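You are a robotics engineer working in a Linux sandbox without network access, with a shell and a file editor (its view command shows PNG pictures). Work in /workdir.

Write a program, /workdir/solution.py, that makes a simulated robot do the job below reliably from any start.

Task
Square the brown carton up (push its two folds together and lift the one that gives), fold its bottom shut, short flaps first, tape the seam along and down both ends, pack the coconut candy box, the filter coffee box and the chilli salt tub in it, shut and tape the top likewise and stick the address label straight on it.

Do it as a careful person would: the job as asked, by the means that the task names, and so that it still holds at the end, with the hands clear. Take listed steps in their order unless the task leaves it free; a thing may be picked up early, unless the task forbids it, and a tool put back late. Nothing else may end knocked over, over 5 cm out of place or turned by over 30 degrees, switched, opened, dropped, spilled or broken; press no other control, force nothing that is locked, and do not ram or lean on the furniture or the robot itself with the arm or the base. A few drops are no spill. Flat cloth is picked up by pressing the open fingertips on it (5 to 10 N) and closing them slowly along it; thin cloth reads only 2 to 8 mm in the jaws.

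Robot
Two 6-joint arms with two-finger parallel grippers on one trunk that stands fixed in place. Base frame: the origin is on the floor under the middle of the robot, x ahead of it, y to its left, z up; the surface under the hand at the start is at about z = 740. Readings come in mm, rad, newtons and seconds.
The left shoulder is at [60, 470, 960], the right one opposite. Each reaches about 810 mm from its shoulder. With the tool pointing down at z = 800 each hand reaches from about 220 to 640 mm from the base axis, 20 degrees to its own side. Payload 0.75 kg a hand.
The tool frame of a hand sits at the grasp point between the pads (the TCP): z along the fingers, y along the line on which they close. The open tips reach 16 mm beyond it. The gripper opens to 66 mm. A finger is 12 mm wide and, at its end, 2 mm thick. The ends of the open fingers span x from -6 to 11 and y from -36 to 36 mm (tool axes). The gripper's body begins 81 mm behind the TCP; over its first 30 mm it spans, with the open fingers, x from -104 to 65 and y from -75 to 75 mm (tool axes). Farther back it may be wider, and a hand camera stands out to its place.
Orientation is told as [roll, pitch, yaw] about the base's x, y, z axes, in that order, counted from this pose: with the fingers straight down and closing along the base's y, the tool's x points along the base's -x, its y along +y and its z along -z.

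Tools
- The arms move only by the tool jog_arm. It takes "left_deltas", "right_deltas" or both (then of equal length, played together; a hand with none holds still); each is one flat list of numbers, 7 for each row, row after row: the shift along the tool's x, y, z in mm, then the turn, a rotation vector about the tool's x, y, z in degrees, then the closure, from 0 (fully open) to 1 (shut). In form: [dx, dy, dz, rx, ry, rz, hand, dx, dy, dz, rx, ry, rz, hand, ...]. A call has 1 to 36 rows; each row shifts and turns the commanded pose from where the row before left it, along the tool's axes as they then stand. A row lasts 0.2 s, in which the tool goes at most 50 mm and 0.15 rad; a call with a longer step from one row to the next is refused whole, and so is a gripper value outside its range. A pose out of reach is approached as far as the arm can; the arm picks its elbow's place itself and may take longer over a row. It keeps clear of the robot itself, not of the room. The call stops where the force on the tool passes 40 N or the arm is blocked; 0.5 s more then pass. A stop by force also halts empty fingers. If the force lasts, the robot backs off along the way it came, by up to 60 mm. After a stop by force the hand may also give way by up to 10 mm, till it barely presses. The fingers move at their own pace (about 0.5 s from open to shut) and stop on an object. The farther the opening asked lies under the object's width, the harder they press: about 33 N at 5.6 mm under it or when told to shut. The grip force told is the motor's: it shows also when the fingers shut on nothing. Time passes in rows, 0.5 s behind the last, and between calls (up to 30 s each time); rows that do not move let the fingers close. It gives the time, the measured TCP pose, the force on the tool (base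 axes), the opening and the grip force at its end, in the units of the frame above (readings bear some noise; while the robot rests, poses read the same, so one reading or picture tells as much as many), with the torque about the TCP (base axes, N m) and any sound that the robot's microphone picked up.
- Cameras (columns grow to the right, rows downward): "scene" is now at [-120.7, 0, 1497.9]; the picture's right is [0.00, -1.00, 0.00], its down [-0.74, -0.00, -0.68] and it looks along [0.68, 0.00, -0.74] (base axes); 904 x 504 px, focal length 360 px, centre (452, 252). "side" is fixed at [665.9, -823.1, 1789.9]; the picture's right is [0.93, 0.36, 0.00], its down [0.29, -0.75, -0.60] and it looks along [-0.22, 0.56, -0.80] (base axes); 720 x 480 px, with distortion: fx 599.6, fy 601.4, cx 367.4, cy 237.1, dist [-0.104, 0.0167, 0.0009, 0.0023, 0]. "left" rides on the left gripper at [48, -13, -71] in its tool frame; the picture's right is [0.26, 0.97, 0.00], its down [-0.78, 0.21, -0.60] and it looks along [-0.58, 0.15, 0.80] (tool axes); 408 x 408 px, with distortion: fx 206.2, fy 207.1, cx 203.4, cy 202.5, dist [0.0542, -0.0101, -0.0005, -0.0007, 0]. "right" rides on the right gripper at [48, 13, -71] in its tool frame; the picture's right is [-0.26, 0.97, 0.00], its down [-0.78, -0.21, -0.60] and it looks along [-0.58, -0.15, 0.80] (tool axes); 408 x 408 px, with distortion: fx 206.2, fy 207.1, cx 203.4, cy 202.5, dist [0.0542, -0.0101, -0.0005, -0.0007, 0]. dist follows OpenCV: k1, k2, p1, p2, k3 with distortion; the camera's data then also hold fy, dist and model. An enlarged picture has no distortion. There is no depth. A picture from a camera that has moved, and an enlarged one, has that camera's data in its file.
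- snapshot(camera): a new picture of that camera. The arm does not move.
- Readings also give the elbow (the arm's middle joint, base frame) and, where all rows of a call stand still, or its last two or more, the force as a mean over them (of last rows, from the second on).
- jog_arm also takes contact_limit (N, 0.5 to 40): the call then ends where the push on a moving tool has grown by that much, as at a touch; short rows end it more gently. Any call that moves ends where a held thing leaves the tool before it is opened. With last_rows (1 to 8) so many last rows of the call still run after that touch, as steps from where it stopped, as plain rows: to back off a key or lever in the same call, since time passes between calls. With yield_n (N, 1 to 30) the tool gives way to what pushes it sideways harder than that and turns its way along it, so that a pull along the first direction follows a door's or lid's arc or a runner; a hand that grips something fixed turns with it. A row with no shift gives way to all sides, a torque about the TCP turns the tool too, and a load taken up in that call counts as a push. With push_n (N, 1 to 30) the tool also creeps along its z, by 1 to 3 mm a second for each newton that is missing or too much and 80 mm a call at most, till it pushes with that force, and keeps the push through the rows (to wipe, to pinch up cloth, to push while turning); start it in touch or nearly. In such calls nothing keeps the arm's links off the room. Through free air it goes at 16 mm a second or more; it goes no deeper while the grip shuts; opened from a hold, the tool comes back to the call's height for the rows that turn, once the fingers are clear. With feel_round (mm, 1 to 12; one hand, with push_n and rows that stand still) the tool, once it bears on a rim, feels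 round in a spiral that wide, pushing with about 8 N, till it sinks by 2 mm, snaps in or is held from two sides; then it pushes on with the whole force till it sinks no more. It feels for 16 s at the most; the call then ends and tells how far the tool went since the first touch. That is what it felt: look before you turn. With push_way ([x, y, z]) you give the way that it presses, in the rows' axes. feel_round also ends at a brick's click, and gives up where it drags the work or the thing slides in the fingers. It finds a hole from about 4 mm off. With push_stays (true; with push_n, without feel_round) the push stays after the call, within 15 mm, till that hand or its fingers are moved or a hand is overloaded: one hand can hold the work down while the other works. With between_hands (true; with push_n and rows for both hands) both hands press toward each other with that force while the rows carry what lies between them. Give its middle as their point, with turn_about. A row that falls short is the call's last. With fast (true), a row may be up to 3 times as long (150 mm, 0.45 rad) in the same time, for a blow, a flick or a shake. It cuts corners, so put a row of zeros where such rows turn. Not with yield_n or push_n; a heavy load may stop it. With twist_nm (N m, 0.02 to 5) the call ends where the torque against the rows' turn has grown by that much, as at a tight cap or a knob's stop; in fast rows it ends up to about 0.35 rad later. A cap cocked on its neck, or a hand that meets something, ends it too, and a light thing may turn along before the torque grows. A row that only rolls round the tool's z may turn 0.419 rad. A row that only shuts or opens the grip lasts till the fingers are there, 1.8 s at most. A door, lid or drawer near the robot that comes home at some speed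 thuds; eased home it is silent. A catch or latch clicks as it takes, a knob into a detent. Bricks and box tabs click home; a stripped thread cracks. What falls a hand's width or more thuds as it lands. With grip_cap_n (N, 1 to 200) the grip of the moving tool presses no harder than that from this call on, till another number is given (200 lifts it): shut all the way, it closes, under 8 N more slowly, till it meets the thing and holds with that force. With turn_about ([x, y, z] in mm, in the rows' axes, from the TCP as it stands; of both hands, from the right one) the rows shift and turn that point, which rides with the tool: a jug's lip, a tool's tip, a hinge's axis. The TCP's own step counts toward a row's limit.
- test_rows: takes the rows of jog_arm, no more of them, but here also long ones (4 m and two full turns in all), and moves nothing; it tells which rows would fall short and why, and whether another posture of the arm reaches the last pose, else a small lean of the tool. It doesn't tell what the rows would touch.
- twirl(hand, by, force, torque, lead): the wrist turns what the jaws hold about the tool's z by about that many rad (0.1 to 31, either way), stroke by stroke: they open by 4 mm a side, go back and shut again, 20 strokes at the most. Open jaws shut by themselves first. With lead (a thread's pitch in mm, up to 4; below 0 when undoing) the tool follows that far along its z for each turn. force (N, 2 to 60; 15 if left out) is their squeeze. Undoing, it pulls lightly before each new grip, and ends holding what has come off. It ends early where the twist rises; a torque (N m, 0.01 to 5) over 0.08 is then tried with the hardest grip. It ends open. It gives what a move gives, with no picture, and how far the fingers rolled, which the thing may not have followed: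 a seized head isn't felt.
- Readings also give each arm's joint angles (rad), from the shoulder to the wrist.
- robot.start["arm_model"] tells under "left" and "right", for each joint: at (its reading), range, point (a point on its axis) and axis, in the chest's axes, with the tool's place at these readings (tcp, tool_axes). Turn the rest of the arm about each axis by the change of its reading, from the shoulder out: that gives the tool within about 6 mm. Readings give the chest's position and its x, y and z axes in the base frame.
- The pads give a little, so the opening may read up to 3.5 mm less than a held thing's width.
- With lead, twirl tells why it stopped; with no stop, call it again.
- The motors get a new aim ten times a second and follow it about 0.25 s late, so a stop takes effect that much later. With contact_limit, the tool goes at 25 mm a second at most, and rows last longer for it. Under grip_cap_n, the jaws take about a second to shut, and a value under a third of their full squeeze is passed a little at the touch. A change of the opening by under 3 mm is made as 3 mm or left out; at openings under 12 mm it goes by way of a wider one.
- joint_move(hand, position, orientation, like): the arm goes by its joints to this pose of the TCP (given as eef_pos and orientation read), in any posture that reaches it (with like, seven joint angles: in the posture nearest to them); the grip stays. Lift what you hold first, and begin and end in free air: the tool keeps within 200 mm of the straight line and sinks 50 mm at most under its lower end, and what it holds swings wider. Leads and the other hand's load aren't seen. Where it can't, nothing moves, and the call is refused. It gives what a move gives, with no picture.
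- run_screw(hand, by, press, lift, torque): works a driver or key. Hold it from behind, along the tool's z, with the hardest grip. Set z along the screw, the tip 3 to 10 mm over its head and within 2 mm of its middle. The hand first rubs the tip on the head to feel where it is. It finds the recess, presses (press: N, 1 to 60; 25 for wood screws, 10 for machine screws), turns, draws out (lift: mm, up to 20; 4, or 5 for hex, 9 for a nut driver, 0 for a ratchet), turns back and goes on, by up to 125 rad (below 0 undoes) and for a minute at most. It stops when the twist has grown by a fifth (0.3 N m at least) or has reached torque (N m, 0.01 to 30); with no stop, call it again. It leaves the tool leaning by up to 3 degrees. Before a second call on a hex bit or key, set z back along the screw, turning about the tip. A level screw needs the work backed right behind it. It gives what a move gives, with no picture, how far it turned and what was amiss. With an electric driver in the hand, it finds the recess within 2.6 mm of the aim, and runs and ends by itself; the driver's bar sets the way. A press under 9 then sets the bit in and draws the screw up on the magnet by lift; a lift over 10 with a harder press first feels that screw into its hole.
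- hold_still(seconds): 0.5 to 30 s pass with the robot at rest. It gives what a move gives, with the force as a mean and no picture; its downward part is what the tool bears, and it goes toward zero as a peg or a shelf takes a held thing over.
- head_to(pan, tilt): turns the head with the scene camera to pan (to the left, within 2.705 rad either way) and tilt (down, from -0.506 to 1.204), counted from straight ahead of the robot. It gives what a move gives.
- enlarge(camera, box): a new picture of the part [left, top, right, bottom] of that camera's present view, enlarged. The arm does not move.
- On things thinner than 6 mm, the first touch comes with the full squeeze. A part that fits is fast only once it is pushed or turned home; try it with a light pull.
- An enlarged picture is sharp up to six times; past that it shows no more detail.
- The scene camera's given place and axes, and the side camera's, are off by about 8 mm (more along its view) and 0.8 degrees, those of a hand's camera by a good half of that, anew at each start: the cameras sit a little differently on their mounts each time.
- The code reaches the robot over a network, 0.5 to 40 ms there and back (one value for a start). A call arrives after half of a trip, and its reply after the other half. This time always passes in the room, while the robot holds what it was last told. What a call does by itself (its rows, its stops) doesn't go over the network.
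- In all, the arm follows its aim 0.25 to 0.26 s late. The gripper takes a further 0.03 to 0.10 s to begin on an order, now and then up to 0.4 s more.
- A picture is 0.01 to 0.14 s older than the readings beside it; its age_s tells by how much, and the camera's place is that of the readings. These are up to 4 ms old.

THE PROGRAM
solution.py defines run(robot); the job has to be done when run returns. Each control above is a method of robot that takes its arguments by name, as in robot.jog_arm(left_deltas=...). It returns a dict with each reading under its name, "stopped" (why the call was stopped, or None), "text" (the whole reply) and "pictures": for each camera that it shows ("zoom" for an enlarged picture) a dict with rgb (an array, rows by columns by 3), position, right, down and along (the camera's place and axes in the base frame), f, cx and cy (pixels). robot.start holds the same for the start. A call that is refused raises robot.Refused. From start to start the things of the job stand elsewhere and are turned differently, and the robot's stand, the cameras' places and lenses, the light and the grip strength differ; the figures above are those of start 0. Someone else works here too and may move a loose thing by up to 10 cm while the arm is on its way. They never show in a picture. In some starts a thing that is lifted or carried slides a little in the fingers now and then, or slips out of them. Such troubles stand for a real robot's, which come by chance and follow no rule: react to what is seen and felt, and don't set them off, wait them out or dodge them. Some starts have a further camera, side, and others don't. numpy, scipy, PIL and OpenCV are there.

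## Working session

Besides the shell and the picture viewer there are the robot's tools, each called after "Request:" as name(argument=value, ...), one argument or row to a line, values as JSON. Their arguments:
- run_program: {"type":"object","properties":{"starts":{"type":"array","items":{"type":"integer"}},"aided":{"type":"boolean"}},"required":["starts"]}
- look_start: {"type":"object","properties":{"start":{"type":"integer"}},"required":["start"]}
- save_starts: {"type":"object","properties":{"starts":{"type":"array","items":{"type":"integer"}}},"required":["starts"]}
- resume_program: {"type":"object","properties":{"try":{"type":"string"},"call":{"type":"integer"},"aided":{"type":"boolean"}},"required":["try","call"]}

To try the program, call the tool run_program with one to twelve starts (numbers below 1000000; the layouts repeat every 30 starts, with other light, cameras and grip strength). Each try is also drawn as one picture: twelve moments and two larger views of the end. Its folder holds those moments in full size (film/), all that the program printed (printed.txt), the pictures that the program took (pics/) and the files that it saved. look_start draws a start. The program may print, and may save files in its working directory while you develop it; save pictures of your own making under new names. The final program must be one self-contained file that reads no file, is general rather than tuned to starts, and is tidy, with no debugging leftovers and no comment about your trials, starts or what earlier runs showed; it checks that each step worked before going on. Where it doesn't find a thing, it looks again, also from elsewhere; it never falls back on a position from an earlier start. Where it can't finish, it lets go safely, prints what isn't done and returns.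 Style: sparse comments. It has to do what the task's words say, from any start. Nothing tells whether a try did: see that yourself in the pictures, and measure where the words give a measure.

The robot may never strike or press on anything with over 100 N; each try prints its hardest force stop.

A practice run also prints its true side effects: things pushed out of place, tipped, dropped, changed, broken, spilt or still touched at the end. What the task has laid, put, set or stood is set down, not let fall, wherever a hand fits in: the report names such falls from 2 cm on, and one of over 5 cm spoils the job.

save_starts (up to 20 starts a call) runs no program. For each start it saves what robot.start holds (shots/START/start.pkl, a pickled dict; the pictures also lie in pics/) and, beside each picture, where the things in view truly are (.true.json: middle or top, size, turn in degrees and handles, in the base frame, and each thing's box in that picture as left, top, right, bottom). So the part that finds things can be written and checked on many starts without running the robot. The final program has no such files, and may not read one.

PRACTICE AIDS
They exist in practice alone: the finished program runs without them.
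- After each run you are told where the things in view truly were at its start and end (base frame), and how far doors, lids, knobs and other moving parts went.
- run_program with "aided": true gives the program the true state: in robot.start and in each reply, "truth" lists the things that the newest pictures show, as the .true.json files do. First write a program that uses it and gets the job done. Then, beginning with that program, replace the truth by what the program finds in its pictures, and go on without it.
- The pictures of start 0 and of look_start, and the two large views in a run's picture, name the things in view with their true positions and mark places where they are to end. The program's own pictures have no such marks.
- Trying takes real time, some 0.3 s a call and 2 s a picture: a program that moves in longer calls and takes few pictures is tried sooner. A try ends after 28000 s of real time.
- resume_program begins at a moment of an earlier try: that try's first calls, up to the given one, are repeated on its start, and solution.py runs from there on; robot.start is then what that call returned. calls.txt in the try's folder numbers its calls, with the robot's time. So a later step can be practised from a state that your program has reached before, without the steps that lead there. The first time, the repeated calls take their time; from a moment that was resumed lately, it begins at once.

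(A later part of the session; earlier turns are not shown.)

```bash
cd /workdir; ls runs | tail -50
```

```text
095_start10
095_start13
095_start17
095_start2
095_start20
095_start27
096_start10
096_start13
096_start17
096_start2
096_start20
096_start27
097_start152
097_start153
097_start154
097_start155
097_start156
097_start157
097_start164
097_start165
097_start166
097_start167
097_start168
097_start169
098_start170
098_start171
098_start172
098_start173
098_start174
098_start175
098_start176
098_start177
098_start178
098_start179
098_start180
098_start181
099_start174
099_start177
099_start179
100_start11
100_start12
100_start20
100_start24
100_start29
100_start7
101_start11
101_start12
101_start20
101_start24
101_start29
```

```bash
cd /workdir; cut -c1-190 runs/101_start12/log.txt | sed -n '/MARK stand/,$p' | head -150; cat runs/101_start12/printed.txt | tail
```

```text
MARK stand 157 t 198
box [369.5 -220 -1] 0.99 0.94 | true [365 -224 871] -2.0 tilt 90 wall 91.5 bot [0, 0, 0, 0] top [2, 0, 1, 0]
box [369.5 -220.5 -1] 0.99 0.94 | true [365 -224 871] -2.0 tilt 90 wall 91.5 bot [0, 0, 0, 0] top [2, 0, -1, 0]
unmoved [0 -0.5 0] 0.0
shorts l [-2 -2 -3] F[-7 10 3] w61 r [-1 0 -1] F[0 0 5] w61 | true [363 -224 871] -2.0 tilt 90 wall 90.8 bot [0, 107, 0, 105] top [0, 0, -1, 0]
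box [369 -219.5 -1.2] 0.99 0.93 | true [363 -224 871] -2.0 tilt 90 wall 90.8 bot [0, 61, 0, 60] top [0, 0, -1, 0]
box [369.5 -219.5 -0.8] 0.99 0.92 | true [363 -224 871] -2.0 tilt 90 wall 90.8 bot [0, 61, 0, 60] top [0, 0, 1, 0]
unmoved [0.5 0 0] 0.5
STOP 184 stopped in row 3 (right hand): the held thing left the tool; the commanded pose is now the measured one
crease l [1 1 -1] F[-1 0 1] w61 r [1 0 0] F[3 0 -2] w16 | true [360 -218 874] 0.0 tilt 90 wall 88.7 bot [0, 61, 0, 159] top [0, 0, 1, 0]
box [367 -214 -0.5] 0.98 0.93 | true [360 -219 871] 0.0 tilt 90 wall 88.5 bot [0, 60, 0, 96] top [0, 0, 1, 0]
box [367 -214 -0.5] 0.99 0.93 | true [360 -219 871] 0.0 tilt 90 wall 88.5 bot [0, 60, 0, 96] top [0, 0, 1, 0]
unmoved [0 0 0] 0.0
pin l [-3 -3 -3] F[3 -4 17] w40 r [1 1 -4] F[-1 -1 0] w0 | true [360 -219 872] 0.0 tilt 90 wall 88.5 bot [0, 106, 0, 96] top [0, 0, 1, 0]
far l [-1 -3 -3] F[1 -3 18] w41 r [-1 -1 2] F[1 -4 18] w0 | true [358 -219 872] -2.0 tilt 90 wall 90.2 bot [91, 106, 0, 96] top [1, 0, 1, 0]
near l [3 -4 4] F[5 -6 16] w66 r [1 -1 3] F[-1 -3 19] w0 | true [360 -219 871] -2.0 tilt 90 wall 90.6 bot [90, 90, 90, 96] top [2, 0, -1, 0]
held l [3 -3 3] F[-1 2 20] w66 r [-1 0 0] F[-1 0 -5] w0 | true [358 -219 871] -2.0 tilt 90 wall 90.6 bot [90, 90, 90, 96] top [1, 0, 0, 0]
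MARK shut 210 t 274
box [363 -214 -1] 1.0 1.0 | true [358 -219 871] -2.0 tilt 90 wall 90.6 bot [90, 90, 90, 96] top [1, 0, 0, 0]
gun room 85 [0 0 1]
held gun [-12 13.1 -4.2] 0.96 [-53.7 -37.1 238.3] | true roller in tool [-48.5 -29.4 233.8] turn [0.4 -12.3 -3.7]
held gun [7 15 -5.3] 0.93 [23.9 -37.2 243.6] | true roller in tool [33 -30.5 239.5] turn [0.4 7.2 0.4]
held gun [22.5 17.6 -7] 0.93 [85.8 -36.9 229.5] | true roller in tool [96.9 -29.5 223.6] turn [0.4 23.2 1.3]
[0.01, 0.01, 0.02, 0.01, 0.02, 0.03, 0.01]
hover aim [1 0 84] lag [1 3 3] w22 true [1 1 90] psi 40 tilt -1 F[8 -2 1] box [-4 -5 0] 
on aim [1 0 62] lag [1 -4 -1] w22 true [0 -1 66] psi 40 tilt -1 F[6 0 8] box [-4 -5 0] ['rip']
at aim [1 -70 62] lag [-4 -4 -6] w22 true [-2 -66 65] psi 42 tilt -1 F[-4 3 -5] box [-4 -5 0] ['rip, rip']
[0.66, 0.64, 0.64, 0.65, 0.64, 0.64, 0.66]
box [363 -214.5 -1.5] 1.0 1.0 | true [358 -219 871] -2.0 tilt 90 wall 90.6 bot [90, 90, 90, 96] top [1, 0, 0, 0]
unmoved [0 -0.5 0] -0.5
hover aim [-2 138 -12] lag [-2 3 2] w22 true [0 139 -9] psi 3 tilt -0 F[-8 -15 -13] box [-5 -5 0] ['snap']
on aim [-2 74 -12] lag [-1 -2 -1] w29 true [1 130 -13] psi 15 tilt -0 F[6 23 2] box [-6 -5 0] 
at aim [-2 74 60] lag [9 -23 7] w22 true [11 52 66] psi 6 tilt 1 F[-1 0 -2] box [-6 -5 0] ['rip, rip']
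hover aim [0 60 84] lag [4 -1 1] w22 true [5 59 85] psi 24 tilt -0 F[8 7 4] box [-6 -5 0] ['rip']
on aim [0 60 67] lag [-1 -5 -1] w22 true [2 54 66] psi 24 tilt -1 F[4 4 8] box [-6 -5 0] ['snap, rip']
at aim [0 95 67] lag [1 -4 -1] w22 true [6 94 66] psi 25 tilt 0 F[-4 -7 -2] box [-6 -5 0] ['rip']
at aim [5 -138 67] lag [-10 -10 -14] w22 true [0 -146 54] psi 29 tilt -2 F[-5 3 -10] box [-6 -5 0] ['rip, rip, rip, rip']
hover aim [-2 -150 34] lag [0 1 5] w22 true [2 -153 34] psi 63 tilt 0 F[0 0 -1] box [-6 -5 0] 
on aim [-2 -98 34] lag [-2 2 6] w29 true [9 -126 2] psi 53 tilt 2 F[3 -14 -4] box [-6 -5 0] ['rip', 'rip']
at aim [-2 -98 49] lag [-4 5 5] w30 true [7 -125 14] psi 53 tilt 2 F[-1 -6 -11] box [-6 -5 0] 
at aim [-2 -98 -2] lag [-2 7 10] w31 true [8 -127 -36] psi 52 tilt 2 F[1 -8 1] box [-5 -5 0] 
at aim [-2 -98 -2] lag [6 5 13] w32 true [12 -145 -17] psi 30 tilt 3 F[-3 -14 -3] box [-4 -5 0] 
off aim [-2 -246 18] lag [0 5 1] w23 true [7 -262 13] psi 25 tilt 2 F[-5 5 -10] box [-4 -5 0] ['snap']
laid l [5 -1 -11] F[5 1 5] w0 r [3 -1 2] F[3 0 4] w22 [422 -537 770]
back [0.1996 0.5348 0] -0.7499999999999858
box [363 -214.5 -1.5] 1.0 1.0 | true [358 -219 871] -2.0 tilt 90 wall 90.5 bot [90, 90, 90, 96] top [1, 0, 0, 0]
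[0.7, 0.67, 0.69, 0.68, 0.66, 0.64, 0.62, 0.61, 0.63, 0.63, 0.63, 0.64, 0.66, 0.65, 0.66, 0.64, 0.66]
[0.37, 0.38, 0.36, 0.0]
[0.47, 0.42, 0.42, 0.4]
Trouble taping the bottom: the tape does not cover the seam and both ends.
  FAILED call 330 t 411 l [-2 0 -1] F[1 0 4] w66 r [1 0 1] F[1 0 4] w66 | true [358 -219 871] -2.0 tilt 90 wall 90.5 bot [90, 90, 90, 96] top [1, 0, 0, 0] []
box [362 -213.5 -1.5] 0.97 1.0 | true [358 -219 871] -2.0 tilt 90 wall 90.5 bot [90, 90, 90, 96] top [1, 0, 0, 0]
box [363 -214.5 -1.5] 1.0 1.0 | true [358 -219 871] -2.0 tilt 90 wall 90.5 bot [90, 90, 90, 96] top [1, 0, 0, 0]
gun room 87 [0 0 1]
held gun [-16 9 -2.9] 0.95 [-67.4 -36.9 230.3] | true roller in tool [-60.1 -30.3 228.4] turn [0.3 -16.3 -0.8]
held gun [14 15 -5.5] 0.96 [52.6 -37.1 238.3] | true roller in tool [62 -29.9 232.8] turn [0.6 14.1 2.7]
held gun [25.5 16.1 -7] 0.9 [96.8 -36.8 223] | true roller in tool [106.4 -30.2 220] turn [-0.1 26 -1.4]
[0.63, 0.64, 0.63, 0.65, 0.64, 0.63, 0.63]
box [363 -214.5 -1.5] 1.0 1.0 | true [358 -219 871] -2.0 tilt 90 wall 90.5 bot [90, 90, 90, 96] top [1, 0, 0, 0]
unmoved [0 0 0] 0.0
hover aim [0 138 -12] lag [-2 2 1] w22 true [-2 139 -10] psi 3 tilt -1 F[-8 -15 -12] box [-4 -4 0] 
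on aim [0 74 -12] lag [0 -2 0] w30 true [3 129 -13] psi 15 tilt -0 F[7 22 1] box [-6 -5 0] 
at aim [0 74 60] lag [12 -23 8] w22 true [12 54 66] psi 7 tilt 0 F[-1 0 -4] box [-6 -5 0] ['rip, rip']
hover aim [2 60 84] lag [4 2 3] w22 true [6 64 86] psi 25 tilt -0 F[7 6 4] box [-6 -5 0] ['rip']
on aim [2 60 68] lag [-2 -4 0] w22 true [0 58 66] psi 24 tilt -1 F[4 3 9] box [-6 -5 0] ['snap, rip']
at aim [2 95 68] lag [2 -4 0] w22 true [5 94 66] psi 25 tilt -0 F[-4 -6 -2] box [-6 -5 0] ['rip']
at aim [7 -138 68] lag [-9 -11 -13] w22 true [1 -148 54] psi 28 tilt -2 F[-4 2 -8] box [-6 -5 0] ['rip, rip, rip, rip']
hover aim [0 -150 34] lag [0 1 3] w22 true [2 -149 33] psi 63 tilt 0 F[2 0 -1] box [-6 -5 0] 
on aim [0 -104 34] lag [-2 1 6] w28 true [7 -126 5] psi 55 tilt 2 F[4 -15 -3] box [-6 -5 0] ['rip', 'rip']
at aim [0 -104 49] lag [-5 4 5] w29 true [5 -127 15] psi 53 tilt 2 F[-1 -6 -11] box [-6 -5 0] ['rip']
at aim [0 -104 -2] lag [-1 4 9] w29 true [8 -127 -34] psi 53 tilt 2 F[1 -10 0] box [-6 -5 0] 
at aim [0 -104 -2] lag [7 3 13] w29 true [11 -140 -16] psi 32 tilt 2 F[-2 -14 -4] box [-6 -5 0] 
off aim [0 -246 18] lag [0 2 1] w23 true [5 -263 11] psi 25 tilt 1 F[-5 5 -10] box [-6 -5 0] ['snap']
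STOP 430 stopped in row 9 (right hand): the held thing left the tool; the commanded pose is now the measured one
Trouble taping the bottom: the tape gun has slipped out of the fingers.
  FAILED call 431 t 531 l [6 -2 -9] F[-2 2 -2] w0 r [0 0 0] F[2 -1 1] w0 | true [358 -220 871] -2.0 tilt 90 wall 90.5 bot [90, 90, 90, 96] top [1, 0, 0, 0] ['put_gun_back:1614', 'go:279', 'p
box [362 -214 -1.5] 0.97 1.0 | true [358 -220 871] -2.0 tilt 90 wall 90.5 bot [90, 90, 90, 96] top [1, 0, 0, 0]
fallen [0 0 32 0 0 0 31 0]
gun room 139 [0.4 -0.9 0]
fallen [37 0 0 0 37 0 0 0]
gun room 176 [0 0 1]
held gun [-16 4.5 -2.9] 0.95 [-66.1 -36.8 226] | true roller in tool [-60.3 -29.8 223] turn [0.6 -16.2 -3.1]
held gun [13.8 7.9 -5.5] 0.94 [49.9 -36.9 231.6] | true roller in tool [58.3 -30.5 229.8] turn [0.6 13.4 2.3]
laid l [6 -2 -10] F[0 0 0] w0 r [4 -2 3] F[2 0 8] w22 [416 -540 769]
back [-5.647 -2.761 0] -1.0
box [363 -215 -1.5] 1.0 1.0 | true [358 -220 871] -2.0 tilt 90 wall 90.5 bot [90, 90, 90, 96] top [1, 0, 0, 0]
[0.7, 0.68, 0.67, 0.66, 0.67, 0.68, 0.63, 0.62, 0.65, 0.65, 0.63, 0.64, 0.65, 0.65, 0.65, 0.66, 0.68]
[0.43, 0.41, 0.31, 0.23]
[0.5, 0.47, 0.4, 0.4]
MARK tape 478 t 599
box [362.5 -215 -1.2] 1.0 1.0 | true [358 -220 871] -2.0 tilt 90 wall 90.5 bot [90, 90, 90, 96] top [1, 0, 0, 0]
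leans [(90, 5), (90, 45)] [array([0.15, 12]), array([0.15, 12])]
box [362.5 -215 -1.2] 1.0 1.0 | true [358 -220 871] -2.0 tilt 90 wall 90.5 bot [90, 90, 90, 96] top [1, 0, 0, 0]
unmoved [0 0 0] 0.0
box [379.8 -175 -13.9] 1.0 1.0 | true [373 -179 875] -15.0 tilt 90 wall 90.5 bot [90, 90, 90, 96] top [0, 0, 0, 0]
slide 0 miss [-4 -1 0] lead [0 0 0] l [3 3 -5] F[-8 24 4] w66 r [1 -3 0] F[5 -17 -4] w66 | true [373 -179 875] -15.0 tilt 90 wall 90.
box [378.3 -174 -14.1] 1.0 1.0 | true [374 -179 871] -15.0 tilt 90 wall 90.5 bot [90, 90, 90, 96] top [1, 0, 0, 0]
box [377.8 -173.5 -13.9] 1.0 1.0 | true [374 -179 871] -15.0 tilt 90 wall 90.5 bot [90, 90, 90, 96] top [1, 0, 0, 0]
SHOVED turn_over [10 44 0] -14 [13 46] -14
box [378 -173.5 -13.8] 1.0 1.0 | true [374 -179 871] -15.0 tilt 90 wall 90.5 bot [90, 90, 90, 96] top [1, 0, 0, 0]
leans [(90, 5), (90, 45)] [array([0.15, 12]), array([0.15, 12])]
box [378 -173.5 -13.8] 1.0 1.0 | true [374 -179 871] -15.0 tilt 90 wall 90.5 bot [90, 90, 90, 96] top [1, 0, 0, 0]
unmoved [0 0 0] 0.0
box [373 -215.5 0] 1.0 1.0 | true [368 -220 872] -1.0 tilt 90 wall 90.5 bot [90, 90, 90, 96] top [1, 0, 0, 0]
slide 0 miss [-8 -4 0] lead [0 0 0] l [7 7 -7] F[9 8 -9] w66 r [0 0 0] F[-7 -13 0] w66 | true [368 -220 872] -1.0 tilt 90 wall 90.5
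box [371 -218.5 0.2] 1.0 1.0 | true [365 -222 872] 0.0 tilt 90 wall 90.5 bot [90, 90, 90, 96] top [1, 0, 0, 0]
slide 0 miss [-6 -2 0] lead [-6 -3 0] l [9 7 -7] F[10 8 -10] w66 r [-1 0 -2] F[9 -14 -4] w66 | true [365 -222 872] 0.0 tilt 90 wall 90.5 
box [370.5 -220.5 0.2] 1.0 1.0 | true [366 -225 871] 0.0 tilt 90 wall 90.5 bot [90, 90, 90, 96] top [1, 0, 0, 0]
slid [6 0] 0 | true [366 -225 871] 0.0 tilt 90 wall 90.5 
turn rooms [21 15]
box [370 -220.5 0.2] 1.0 1.0 | true [366 -225 871] 0.0 tilt 90 wall 90.5 bot [90, 90, 90, 96] top [1, 0, 0, 0]
unmoved [-0.5 0 0] 0.0
squeeze l [2 3 -5] F[-8 32 4] w58 r [0 -4 -3] F[4 -23 -4] w58 | true [365 -226 871] -1.0 tilt 90 wall 90.5 bot [90, 90, 90, 96] top [1, 0, 0, 0]
lifted l [3 3 -4] F[4 17 3] w58 r [-2 -2 -2] F[-6 -18 4] w58 | true [364 -224 894] -1.0 tilt 90 wall 90.5 bot [90, 90, 90, 96] top [1, 0, 0, 0]
rolled l [-4 0 -5] F[0 18 1] w59 r [3 -3 1] F[5 -19 2] w58 | true [363 -226 864] -1.0 tilt 89 wall 90.5 bot [90, 90, 90, 92] top [1, 0, 0, 0]
down l [7 5 -4] F[-5 27 1] w58 r [1 -3 1] F[5 -21 -6] w58 | true [361 -224 793] 0.0 tilt 90 wall 90.5 bot [90, 90, 90, 91] top [1, 0, 0, 0]
box [364 -219 0] 0.98 1.0 | true [360 -224 792] 0.0 tilt 90 wall 90.5 bot [90, 90, 90, 91] top [1, 0, 0, 0]
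MARK turn_over 551 t 679
box [364.5 -219 -0.2] 0.98 1.0 | true [360 -224 792] 0.0 tilt 90 wall 90.5 bot [90, 90, 90, 91] top [1, 0, 0, 0]
leans [(75, 45), (90, 45)] [array([0.15, 12]), array([0.15, 12])]
box [364.5 -219 0.2] 0.98 1.0 | true [360 -224 792] 0.0 tilt 90 wall 90.5 bot [90, 90, 90, 91] top [1, 0, 0, 0]
unmoved [0 0 0] 0.5
box [408.9 -284.1 -19.5] 0.99 0.94 | true [400 -286 799] -20.0 tilt 86 wall 90.5 bot [90, 90, 90, 91] top [1, 0, 0, 0]
slide -1 miss [-21 4 0] lead [0 0 0] l [11 4 -1] F[-6 30 2] w66 r [-1 2 -1] F[1 -13 -4] w66 | true [400 -286 799] -20.0 tilt 86 wall 90.
box [396.9 -281.6 -20] 0.99 0.93 | true [386 -284 800] -20.0 tilt 85 wall 90.5 bot [90, 90, 90, 91] top [1, 0, 0, 0]
slide -1 miss [-9 2 0] lead [-15 3 0] l [15 4 -1] F[20 -8 -6] w66 r [0 1 1] F[2 -14 -5] w66 | true [386 -284 800] -20.0 tilt 85 wall 90.
box [390.4 -281.6 -20] 0.99 0.96 | true [380 -282 800] -21.0 tilt 85 wall 90.5 bot [90, 90, 90, 91] top [1, 0, 0, 0]
slide -1 miss [-2 2 0] lead [-21 4 0] l [16 4 -1] F[19 -8 -5] w66 r [-1 2 2] F[2 -14 -6] w66 | true [380 -282 800] -21.0 tilt 85 wall 90.
box [377.9 -277.6 -18.7] 0.98 0.94 | true [374 -283 792] -19.0 tilt 90 wall 90.5 bot [90, 90, 90, 91] top [1, 0, 0, 0]
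box [378.4 -277.6 -18.7] 0.98 0.94 | true [374 -283 792] -19.0 tilt 90 wall 90.5 bot [90, 90, 90, 91] top [1, 0, 0, 0]
SHOVED pack [23 -60 0] -17 [13 -58] -19
box [378 -277 -18.2] 0.98 0.94 | true [374 -283 792] -19.0 tilt 90 wall 90.5 bot [90, 90, 90, 91] top [1, 0, 0, 0]
leans [(75, 45), (90, 45)] [array([0.15, 12]), array([0.15, 7.52])]
box [378 -277 -18.2] 0.98 0.94 | true [374 -283 792] -19.0 tilt 90 wall 90.5 bot [90, 90, 90, 91] top [1, 0, 0, 0]
unmoved [0 0 0] 0.0
box [407.5 -222.5 -6] 0.99 1.0 | true [397 -224 799] -6.0 tilt 86 wall 90.5 bot [90, 90, 90, 91] top [1, 0, 0, 0]
slide -1 miss [-30 2 0] lead [0 0 0] l [22 6 -1] F[11 1 -6] w66 r [-1 0 -1] F[-10 -15 0] w66 | true [397 -224 799] -6.0 tilt 86 wall 90.5
box [386.5 -220.5 -4.2] 0.99 1.0 | true [376 -222 800] -5.0 tilt 86 wall 90.5 bot [90, 90, 90, 91] top [1, 0, 0, 0]
slide -1 miss [-8 0 0] lead [-21 2 0] l [20 6 -1] F[12 0 -6] w66 r [1 -1 0] F[6 -16 -6] w66 | true [376 -222 800] -5.0 tilt 86 wall 90.5
box [380.5 -220 -4.2] 0.99 1.0 | true [370 -222 800] -5.0 tilt 85 wall 90.5 bot [90, 90, 90, 91] top [1, 0, 0, 0]
slide -1 miss [-2 0 0] lead [-27 2 0] l [21 5 -1] F[10 1 -6] w66 r [-1 0 0] F[5 -16 -4] w66 | true [370 -222 800] -5.0 tilt 85 wall 90.5
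box [366 -217 -3.7] 0.98 1.0 | true [362 -222 792] -4.0 tilt 90 wall 90.5 bot [90, 90, 90, 91] top [1, 0, 0, 0]
slid [1 3] -4 | true [362 -222 792] -4.0 tilt 90 wall 90.5
good green [0.94 0.55] good red [0.96 0.67] good card [0.91 0.73] close right green [-4.5 -11.8] -2.0 0.98 | good [22 52 0] yaw -5 tilt 0
gripped (180, 65, 14) l [7 -1 -13] F[2 2 -2] w66 r [-2 -1 -5] F[-1 -3 3] w0
Trouble packing the goods: the coconut candy box is not well in the fingers.
  FAILED call 628 t 755 l [7 0 -13] F[2 1 -2] w66 r [-2 -1 -5] F[0 1 1] w66 | true [362 -222 792] -4.0 tilt 90 wall 90.5 bot [90, 90, 90, 91] top [1, 0, 0, 0] ['pack:2032', 'pack_next:2015',
box [366 -217 -3.5] 0.98 1.0 | true [362 -222 792] -4.0 tilt 90 wall 90.5 bot [90, 90, 90, 91] top [1, 0, 0, 0]
good green [0.96 0.53] good red [0.96 0.67] good card [0.91 0.73] close right green [-1.8 0] -0.5 0.91 | good [-2 -5 0] yaw -1 tilt 0
gripped (0, 65, 14) l [6 0 -11] F[2 0 0] w66 r [-1 -3 -4] F[-1 0 4] w49
Trouble taping the bottom: the tape does not cover the seam and both ends.
Trouble taping the bottom: the tape gun has slipped out of the fingers.
Trouble packing the goods: the coconut candy box is not well in the fingers.
Trouble taping the top: the tape does not cover the seam and both ends.
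Trouble taping the top: the tape does not cover the seam and both ends.
Trouble taping the top: the tape does not cover the seam and both ends.
Trouble taping the top: the tape does not cover the seam and both ends.
Trouble taping the top: the tape does not cover the seam and both ends.
Not done: taping the top, sticking the label on.
```

```bash
cd /workdir; cut -c1-150 runs/101_start12/log.txt | sed -n '/MARK pack/,$p' | grep -v '^box\|^unmoved\|^gun room\|^back\|^laid\|FAILED' | head -120
```

```text
MARK pack 762 t 902
leans [(70, 55), (70, 55)] [array([0.15, 12]), array([0.15, 12])]
slide -1 miss [-24 -3 0] lead [0 0 0] l [22 10 -6] F[-6 35 0] w66 r [-4 3 0] F[-8 -12 -1] w66 | true [408 -256 798] -5.0 tilt 86 wall 90.5
slide -1 miss [-8 -2 0] lead [-17 -2 0] l [26 12 -10] F[11 -6 -7] w66 r [-5 4 -1] F[7 -13 -6] w66 | true [393 -258 797] -6.0 tilt 88 wall 90.5
slide -1 miss [-4 0 0] lead [-23 -3 0] l [28 12 -9] F[12 -4 -7] w66 r [-5 4 -1] F[6 -12 -5] w66 | true [388 -259 797] -6.0 tilt 88 wall 90.5
SHOVED shut [28 -35 0] 2 [21 -38] -2
leans [(75, 30), (110, 55)] [array([0.07, 11.82]), array([0.15, 12])]
slide 1 miss [9 -6 0] lead [0 0 0] l [8 6 -9] F[16 0 -11] w66 r [-2 2 -1] F[8 -15 -4] w66 | true [350 -218 796] -2.0 tilt 91 wall 90.5
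slide 1 miss [3 -4 0] lead [6 -4 0] l [8 6 -9] F[-7 26 6] w66 r [-5 4 1] F[-14 -16 2] w66 | true [354 -222 797] -3.0 tilt 91 wall 90.5
slid [-2 2] -4 | true [358 -224 792] -3.0 tilt 90 wall 90.5
shorts l [-3 -1 -2] F[-6 10 5] w61 r [-1 1 -2] F[-3 -1 6] w61 | true [358 -224 792] -3.0 tilt 90 wall 90.5 bot [90, 90, 90, 90] top [1, 105, 2, 104]
crease l [1 0 2] F[4 -4 -3] w61 r [-1 -1 -2] F[-1 -1 1] w19 | true [358 -220 793] -3.0 tilt 90 wall 90.5 bot [90, 90, 90, 90] top [1, 59, 1, 154]
pin l [0 -1 -5] F[-1 -1 12] w41 r [0 2 -2] F[-7 -2 -1] w0 | true [358 -220 792] -3.0 tilt 90 wall 90.5 bot [90, 90, 90, 90] top [1, 106, 1, 91]
far l [1 -2 -5] F[-1 0 10] w42 r [-6 0 0] F[-4 -5 19] w0 | true [356 -221 792] -4.0 tilt 90 wall 90.5 bot [90, 90, 90, 90] top [1, 106, 90, 92]
near l [4 0 2] F[-1 2 12] w66 r [-6 1 0] F[-4 -5 19] w0 | true [356 -220 792] -4.0 tilt 90 wall 90.5 bot [90, 90, 90, 90] top [90, 90, 90, 91]
held l [4 -1 2] F[-4 5 16] w66 r [-1 1 0] F[-1 1 -5] w0 | true [356 -220 792] -4.0 tilt 90 wall 90.5 bot [90, 90, 90, 90] top [90, 90, 90, 91]
MARK shut 865 t 1024
held gun [-13 12 -3.6] 0.96 [-56.9 -37 236.3] | true roller in tool [-44.9 -30.3 232.5] turn [0 -12.3 1.8]
held gun [17 12.8 -6.8] 0.96 [62.7 -37 232.8] | true roller in tool [73.9 -31.3 230.7] turn [0.9 17.4 2.5]
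[0.0, 0.02, 0.03, 0.02, 0.02, 0.02, 0.02]
hover aim [1 0 84] lag [-2 4 5] w22 true [3 4 91] psi 40 tilt 1 F[5 -1 0] box [-4 -6 -2] 
on aim [1 0 63] lag [-2 -1 -1] w22 true [-3 5 66] psi 41 tilt -1 F[2 0 8] box [-4 -6 -2] ['rip']
at aim [1 -70 63] lag [-7 -4 -6] w22 true [-6 -61 66] psi 42 tilt -1 F[-6 3 -5] box [-4 -6 -2] ['rip']
[0.68, 0.64, 0.66, 0.64, 0.64, 0.64, 0.65]
hover aim [-2 138 -12] lag [0 1 1] w22 true [1 137 -12] psi 2 tilt -0 F[-8 -13 -10] box [-4 -6 -2] ['snap']
on aim [-2 74 -12] lag [-2 -1 0] w29 true [4 129 -13] psi 15 tilt 1 F[8 21 -3] box [-4 -6 -2] ['rip']
at aim [-2 74 60] lag [6 -11 5] w27 true [11 104 67] psi 16 tilt 2 F[-1 4 -4] box [-4 -6 -2] ['snap, rip']
hover aim [0 60 84] lag [4 5 3] w23 true [5 47 80] psi 20 tilt 1 F[7 6 2] box [-4 -6 -2] ['rip, rip']
on aim [0 60 72] lag [-1 -1 1] w23 true [1 39 66] psi 19 tilt 1 F[5 5 8] box [-4 -6 -2] ['snap, rip']
at aim [0 95 72] lag [2 -3 1] w23 true [5 74 66] psi 20 tilt 1 F[-4 -6 1] box [-4 -6 -2] ['rip']
at aim [5 -138 72] lag [-12 -8 -13] w22 true [0 -146 60] psi 28 tilt 0 F[-4 3 -7] box [-4 -6 -2] ['rip, rip, rip']
hover aim [-2 -150 34] lag [1 3 5] w22 true [2 -147 36] psi 63 tilt 2 F[1 1 -2] box [-4 -6 -2] 
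on aim [-2 -97 34] lag [-1 3 8] w32 true [8 -128 -4] psi 51 tilt 4 F[4 -14 -5] box [-4 -6 -2] ['snap, rip', 'rip', 'snap, rip']
at aim [-2 -97 49] lag [-3 6 6] w33 true [6 -129 6] psi 50 tilt 4 F[-2 -6 -11] box [-4 -6 -2] ['snap, rip']
at aim [-2 -97 -2] lag [-1 6 13] w33 true [7 -128 -38] psi 51 tilt 3 F[-1 -14 8] box [-4 -6 -2] ['snap, rip']
at aim [-2 -97 -2] lag [8 3 12] w35 true [12 -154 -23] psi 27 tilt 4 F[-4 -15 1] box [-4 -6 -2] 
off aim [-2 -245 18] lag [0 4 1] w23 true [-4 -259 10] psi 25 tilt 1 F[0 1 -10] box [-4 -6 -2] ['snap']
[0.0, 0.68, 0.69, 0.68, 0.68, 0.67, 0.64, 0.62, 0.63, 0.64, 0.65, 0.65, 0.64, 0.64, 0.64, 0.64, 0.66]
[0.28, 0.25, 0.2, 0.03]
[0.01, 0.33, 0.37, 0.29]
Trouble taping the top: the tape does not cover the seam and both ends.
held gun [-12.5 11.2 -3.6] 0.96 [-54.8 -37 236] | true roller in tool [-47.3 -29.4 232.4] turn [0 -12.4 -1.1]
held gun [15.5 12 -7.4] 0.96 [56 -37 233.8] | true roller in tool [63 -29.1 234] turn [-0.1 15.3 -1.1]
[0.65, 0.64, 0.65, 0.63, 0.62, 0.64, 0.65]
hover aim [0 138 -12] lag [-1 2 -1] w22 true [1 138 -12] psi 3 tilt 0 F[-8 -14 -10] box [-4 -6 -2] 
on aim [0 77 -12] lag [-1 0 0] w28 true [7 129 -14] psi 14 tilt 1 F[7 21 -2] box [-4 -6 -2] ['rip']
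at aim [0 77 60] lag [2 -11 1] w27 true [9 115 64] psi 17 tilt 2 F[-1 5 -6] box [-4 -6 -2] ['snap, rip']
hover aim [2 60 84] lag [5 1 1] w23 true [8 42 79] psi 19 tilt 1 F[8 6 2] box [-4 -6 -2] ['rip']
on aim [2 60 72] lag [0 -6 0] w23 true [4 36 66] psi 19 tilt 1 F[4 3 9] box [-4 -6 -2] ['snap, rip']
at aim [2 95 72] lag [1 -3 1] w23 true [6 75 66] psi 20 tilt 1 F[-4 -6 1] box [-4 -6 -2] ['rip']
at aim [7 -138 72] lag [-11 -11 -13] w22 true [0 -142 56] psi 29 tilt -1 F[-6 3 -8] box [-4 -6 -2] ['rip, rip, rip']
hover aim [0 -151 34] lag [0 3 5] w23 true [1 -156 20] psi 59 tilt 1 F[0 1 -2] box [-4 -6 -2] ['snap']
on aim [0 -79 34] lag [-3 4 8] w39 true [-2 -126 -17] psi 46 tilt 1 F[4 -12 -5] box [-4 -6 -2] ['rip', 'rip', 'snap, rip', 'rip']
at aim [0 -79 49] lag [-4 6 6] w39 true [-4 -127 -6] psi 46 tilt 0 F[-2 -4 -11] box [-4 -6 -2] ['rip']
at aim [0 -79 -2] lag [10 0 18] w38 true [5 -126 -39] psi 48 tilt 1 F[-1 -18 14] box [-4 -6 -2] ['rip']
at aim [0 -79 -2] lag [15 -3 14] w40 true [4 -158 -21] psi 23 tilt 1 F[-3 -16 3] box [-4 -6 -2] 
off aim [0 -245 18] lag [0 2 1] w23 true [-8 -265 13] psi 24 tilt -1 F[0 2 -8] box [-4 -6 -2] ['snap']
[0.01, 0.68, 0.68, 0.67, 0.67, 0.64, 0.65, 0.64, 0.64, 0.64, 0.65, 0.65, 0.63, 0.66, 0.64, 0.64, 0.64]
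[0.29, 0.21, 0.21, 0.03]
[0.02, 0.3, 0.38, 0.32]
Trouble taping the top: the tape does not cover the seam and both ends.
held gun [-12.5 10.1 -4.6] 0.96 [-55.5 -37 234.9] | true roller in tool [-45.5 -29.9 232.6] turn [0 -12.4 1.3]
held gun [9.5 10.5 -6.2] 0.92 [32.6 -37 237.7] | true roller in tool [42.5 -32.7 235.3] turn [0.8 9.8 1]
[0.65, 0.65, 0.64, 0.64, 0.65, 0.65, 0.66]
hover aim [-8 138 -12] lag [-1 2 0] w22 true [-8 126 -11] psi -1 tilt -1 F[-9 -15 -10] box [-4 -6 -2] 
on aim [-8 72 -12] lag [-1 -2 0] w29 true [-4 131 -15] psi 16 tilt 0 F[8 21 -2] box [-4 -6 -2] ['rip']
at aim [-8 72 60] lag [3 -9 2] w28 true [3 118 61] psi 19 tilt 1 F[0 4 -8] box [-4 -6 -2] ['snap, rip']
hover aim [-6 60 84] lag [4 2 1] w22 true [1 68 83] psi 25 tilt 1 F[8 6 2] box [-4 -6 -2] 
on aim [-6 60 70] lag [-2 -3 -1] w22 true [-5 63 66] psi 25 tilt 0 F[5 4 7] box [-4 -6 -2] ['snap, rip']
at aim [-6 95 70] lag [1 -4 -1] w22 true [0 97 66] psi 25 tilt 0 F[-5 -6 0] box [-4 -6 -2] ['rip']
at aim [-1 -138 70] lag [-11 -10 -11] w22 true [-10 -142 57] psi 29 tilt -1 F[-4 3 -8] box [-4 -6 -2] ['rip, rip, rip, rip']
hover aim [-8 -150 34] lag [-1 2 3] w22 true [-9 -151 25] psi 61 tilt 1 F[0 0 -2] box [-4 -6 -2] 
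on aim [-8 -100 34] lag [-3 3 7] w31 true [-9 -127 -4] psi 51 tilt 1 F[3 -16 -5] box [-4 -6 -2] ['rip', 'rip', 'snap, rip']
at aim [-8 -100 49] lag [-5 6 4] w32 true [-10 -127 5] psi 50 tilt 1 F[-2 -6 -11] box [-4 -6 -2] ['snap, rip']
at aim [-8 -100 -2] lag [0 6 13] w32 true [-6 -127 -38] psi 51 tilt 1 F[0 -12 6] box [-4 -6 -2] ['snap, rip']
at aim [-8 -100 -2] lag [6 3 11] w34 true [-6 -154 -25] psi 28 tilt 1 F[-4 -15 0] box [-4 -6 -2] 
off aim [-8 -245 18] lag [1 3 0] w23 true [-13 -261 10] psi 24 tilt -0 F[-1 2 -10] box [-4 -6 -2] ['snap']
[0.7, 0.69, 0.68, 0.69, 0.67, 0.65, 0.66, 0.63, 0.64, 0.64, 0.62, 0.65, 0.64, 0.62, 0.65, 0.65, 0.64]
[0.3, 0.24, 0.2, 0.03]
[0.51, 0.49, 0.38, 0.31]
Trouble taping the top: the tape does not cover the seam and both ends.
held gun [-14 12 -0.8] 0.96 [-58.1 -37 235.3] | true roller in tool [-52.6 -28.9 230.6] turn [0.2 -14.4 -2.1]
held gun [7.8 12 -4] 0.91 [28 -37.1 240.2] | true roller in tool [35.4 -30.2 237.3] turn [0.1 7.3 0.5]
held gun [20.8 12.8 -4.8] 0.94 [79.5 -36.9 227.7] | true roller in tool [88 -28.1 226] turn [-0.5 21.1 -1.8]
[0.65, 0.65, 0.67, 0.64, 0.65, 0.63, 0.63]
hover aim [6 138 -12] lag [-1 1 -1] w22 true [10 140 -12] psi 3 tilt -0 F[-7 -13 -10] box [-4 -5 -2] 
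on aim [6 73 -12] lag [0 -1 -1] w30 true [14 130 -13] psi 16 tilt 1 F[8 20 -1] box [-4 -6 -2] ['rip']
at aim [6 73 60] lag [14 -25 7] w23 true [27 27 67] psi 1 tilt 2 F[4 5 2] box [-4 -6 -2] ['snap, rip']
hover aim [8 60 84] lag [5 2 1] w23 true [19 46 78] psi 20 tilt 2 F[8 5 2] box [-4 -6 -2] 
on aim [8 60 73] lag [-1 -3 0] w23 true [13 42 66] psi 20 tilt 1 F[4 3 9] box [-4 -6 -2] ['snap, rip']
at aim [8 95 73] lag [-1 -4 -3] w22 true [15 86 66] psi 22 tilt 1 F[-5 -6 -1] box [-4 -6 -2] ['rip']
at aim [13 -138 73] lag [-10 -10 -13] w22 true [9 -145 60] psi 28 tilt 0 F[-4 4 -6] box [-4 -6 -2] ['rip, rip, snap']
hover aim [6 -151 34] lag [-1 3 3] w22 true [10 -152 27] psi 61 tilt 2 F[0 1 -2] box [-4 -6 -2] 
on aim [6 -99 34] lag [-2 3 5] w31 true [14 -128 -5] psi 51 tilt 3 F[2 -15 -4] box [-4 -6 -2] ['rip', 'rip']
at aim [6 -99 49] lag [-2 4 4] w32 true [12 -128 6] psi 51 tilt 3 F[0 -6 -11] box [-4 -6 -2] ['snap, rip, snap, rip']
at aim [6 -99 -2] lag [1 4 11] w32 true [14 -127 -38] psi 51 tilt 3 F[-2 -12 6] box [-4 -6 -2] 
at aim [6 -99 -2] lag [7 3 13] w34 true [17 -151 -22] psi 28 tilt 3 F[-4 -14 -1] box [-4 -6 -2] 
off aim [6 -246 18] lag [0 3 -2] w23 true [8 -263 9] psi 25 tilt 2 F[0 0 -10] box [-4 -6 -2] ['snap']
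[0.71, 0.71, 0.71, 0.68, 0.67, 0.66, 0.67, 0.64, 0.66, 0.64, 0.66, 0.66, 0.63, 0.65, 0.63, 0.63, 0.64]
[0.33, 0.23, 0.2, 0.03]
[0.55, 0.47, 0.38, 0.33]
Trouble taping the top: the tape does not cover the seam and both ends.
held gun [-13 9.8 -3.6] 0.96 [-56.4 -37 234.1] | true roller in tool [-44.3 -30.8 231.5] turn [-0.1 -12.4 1.8]
held gun [9 15 -5.5] 0.92 [32 -37.1 242.4] | true roller in tool [41.8 -30.5 237.2] turn [0.3 9.1 1.7]
held gun [22.5 14.6 -7.2] 0.94 [84.5 -36.9 226.8] | true roller in tool [94.1 -31.4 223.3] turn [0.3 23.1 -1.1]
[0.66, 0.65, 0.62, 0.66, 0.66, 0.65, 0.64]
hover aim [-14 138 -12] lag [1 1 1] w22 true [-14 138 -9] psi 2 tilt -1 F[-6 -12 -9] box [-4 -6 -2] 
on aim [-14 71 -12] lag [0 -2 0] w30 true [-9 130 -11] psi 16 tilt 1 F[7 21 -2] box [-4 -6 -2] ['rip']
at aim [-14 71 60] lag [8 -8 7] w25 true [4 86 67] psi 13 tilt 3 F[-1 4 -1] box [-4 -6 -2] ['snap, rip']
hover aim [-12 60 84] lag [5 2 2] w22 true [-1 54 83] psi 22 tilt 2 F[6 7 2] box [-4 -6 -2] ['rip, rip']
on aim [-12 60 69] lag [2 -5 0] w22 true [-7 50 67] psi 22 tilt 1 F[5 2 8] box [-4 -6 -2] ['snap, rip']
at aim [-12 95 69] lag [-1 -4 -2] w22 true [-9 94 66] psi 24 tilt 0 F[-4 -7 0] box [-4 -6 -2] ['rip']
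at aim [-7 -138 69] lag [-9 -9 -12] w22 true [-17 -144 57] psi 28 tilt -1 F[-2 2 -5] box [-4 -6 -2] ['rip, rip, rip, rip']
hover aim [-14 -150 34] lag [-1 4 5] w23 true [-15 -155 21] psi 59 tilt 2 F[1 0 -2] box [-4 -6 -2] 
on aim [-14 -96 34] lag [-2 4 8] w32 true [-13 -127 -6] psi 51 tilt 2 F[2 -15 -6] box [-4 -6 -2] ['snap, rip, snap, rip']
at aim [-14 -96 49] lag [-2 6 7] w33 true [-15 -126 7] psi 51 tilt 1 F[-1 -6 -11] box [-4 -6 -2] ['snap, rip']
at aim [-14 -96 -2] lag [1 6 14] w34 true [-14 -127 -39] psi 50 tilt 1 F[0 -15 8] box [-4 -6 -2] ['snap, rip']
at aim [-14 -96 -2] lag [10 3 13] w35 true [-10 -151 -22] psi 27 tilt 1 F[-3 -14 0] box [-4 -6 -2] 
off aim [-14 -246 18] lag [1 3 2] w23 true [-22 -261 14] psi 25 tilt -0 F[-1 1 -9] box [-4 -6 -2] ['snap']
[0.71, 0.7, 0.7, 0.7, 0.66, 0.66, 0.63, 0.66, 0.65, 0.64, 0.66, 0.64, 0.62, 0.64, 0.65, 0.65, 0.64]
```

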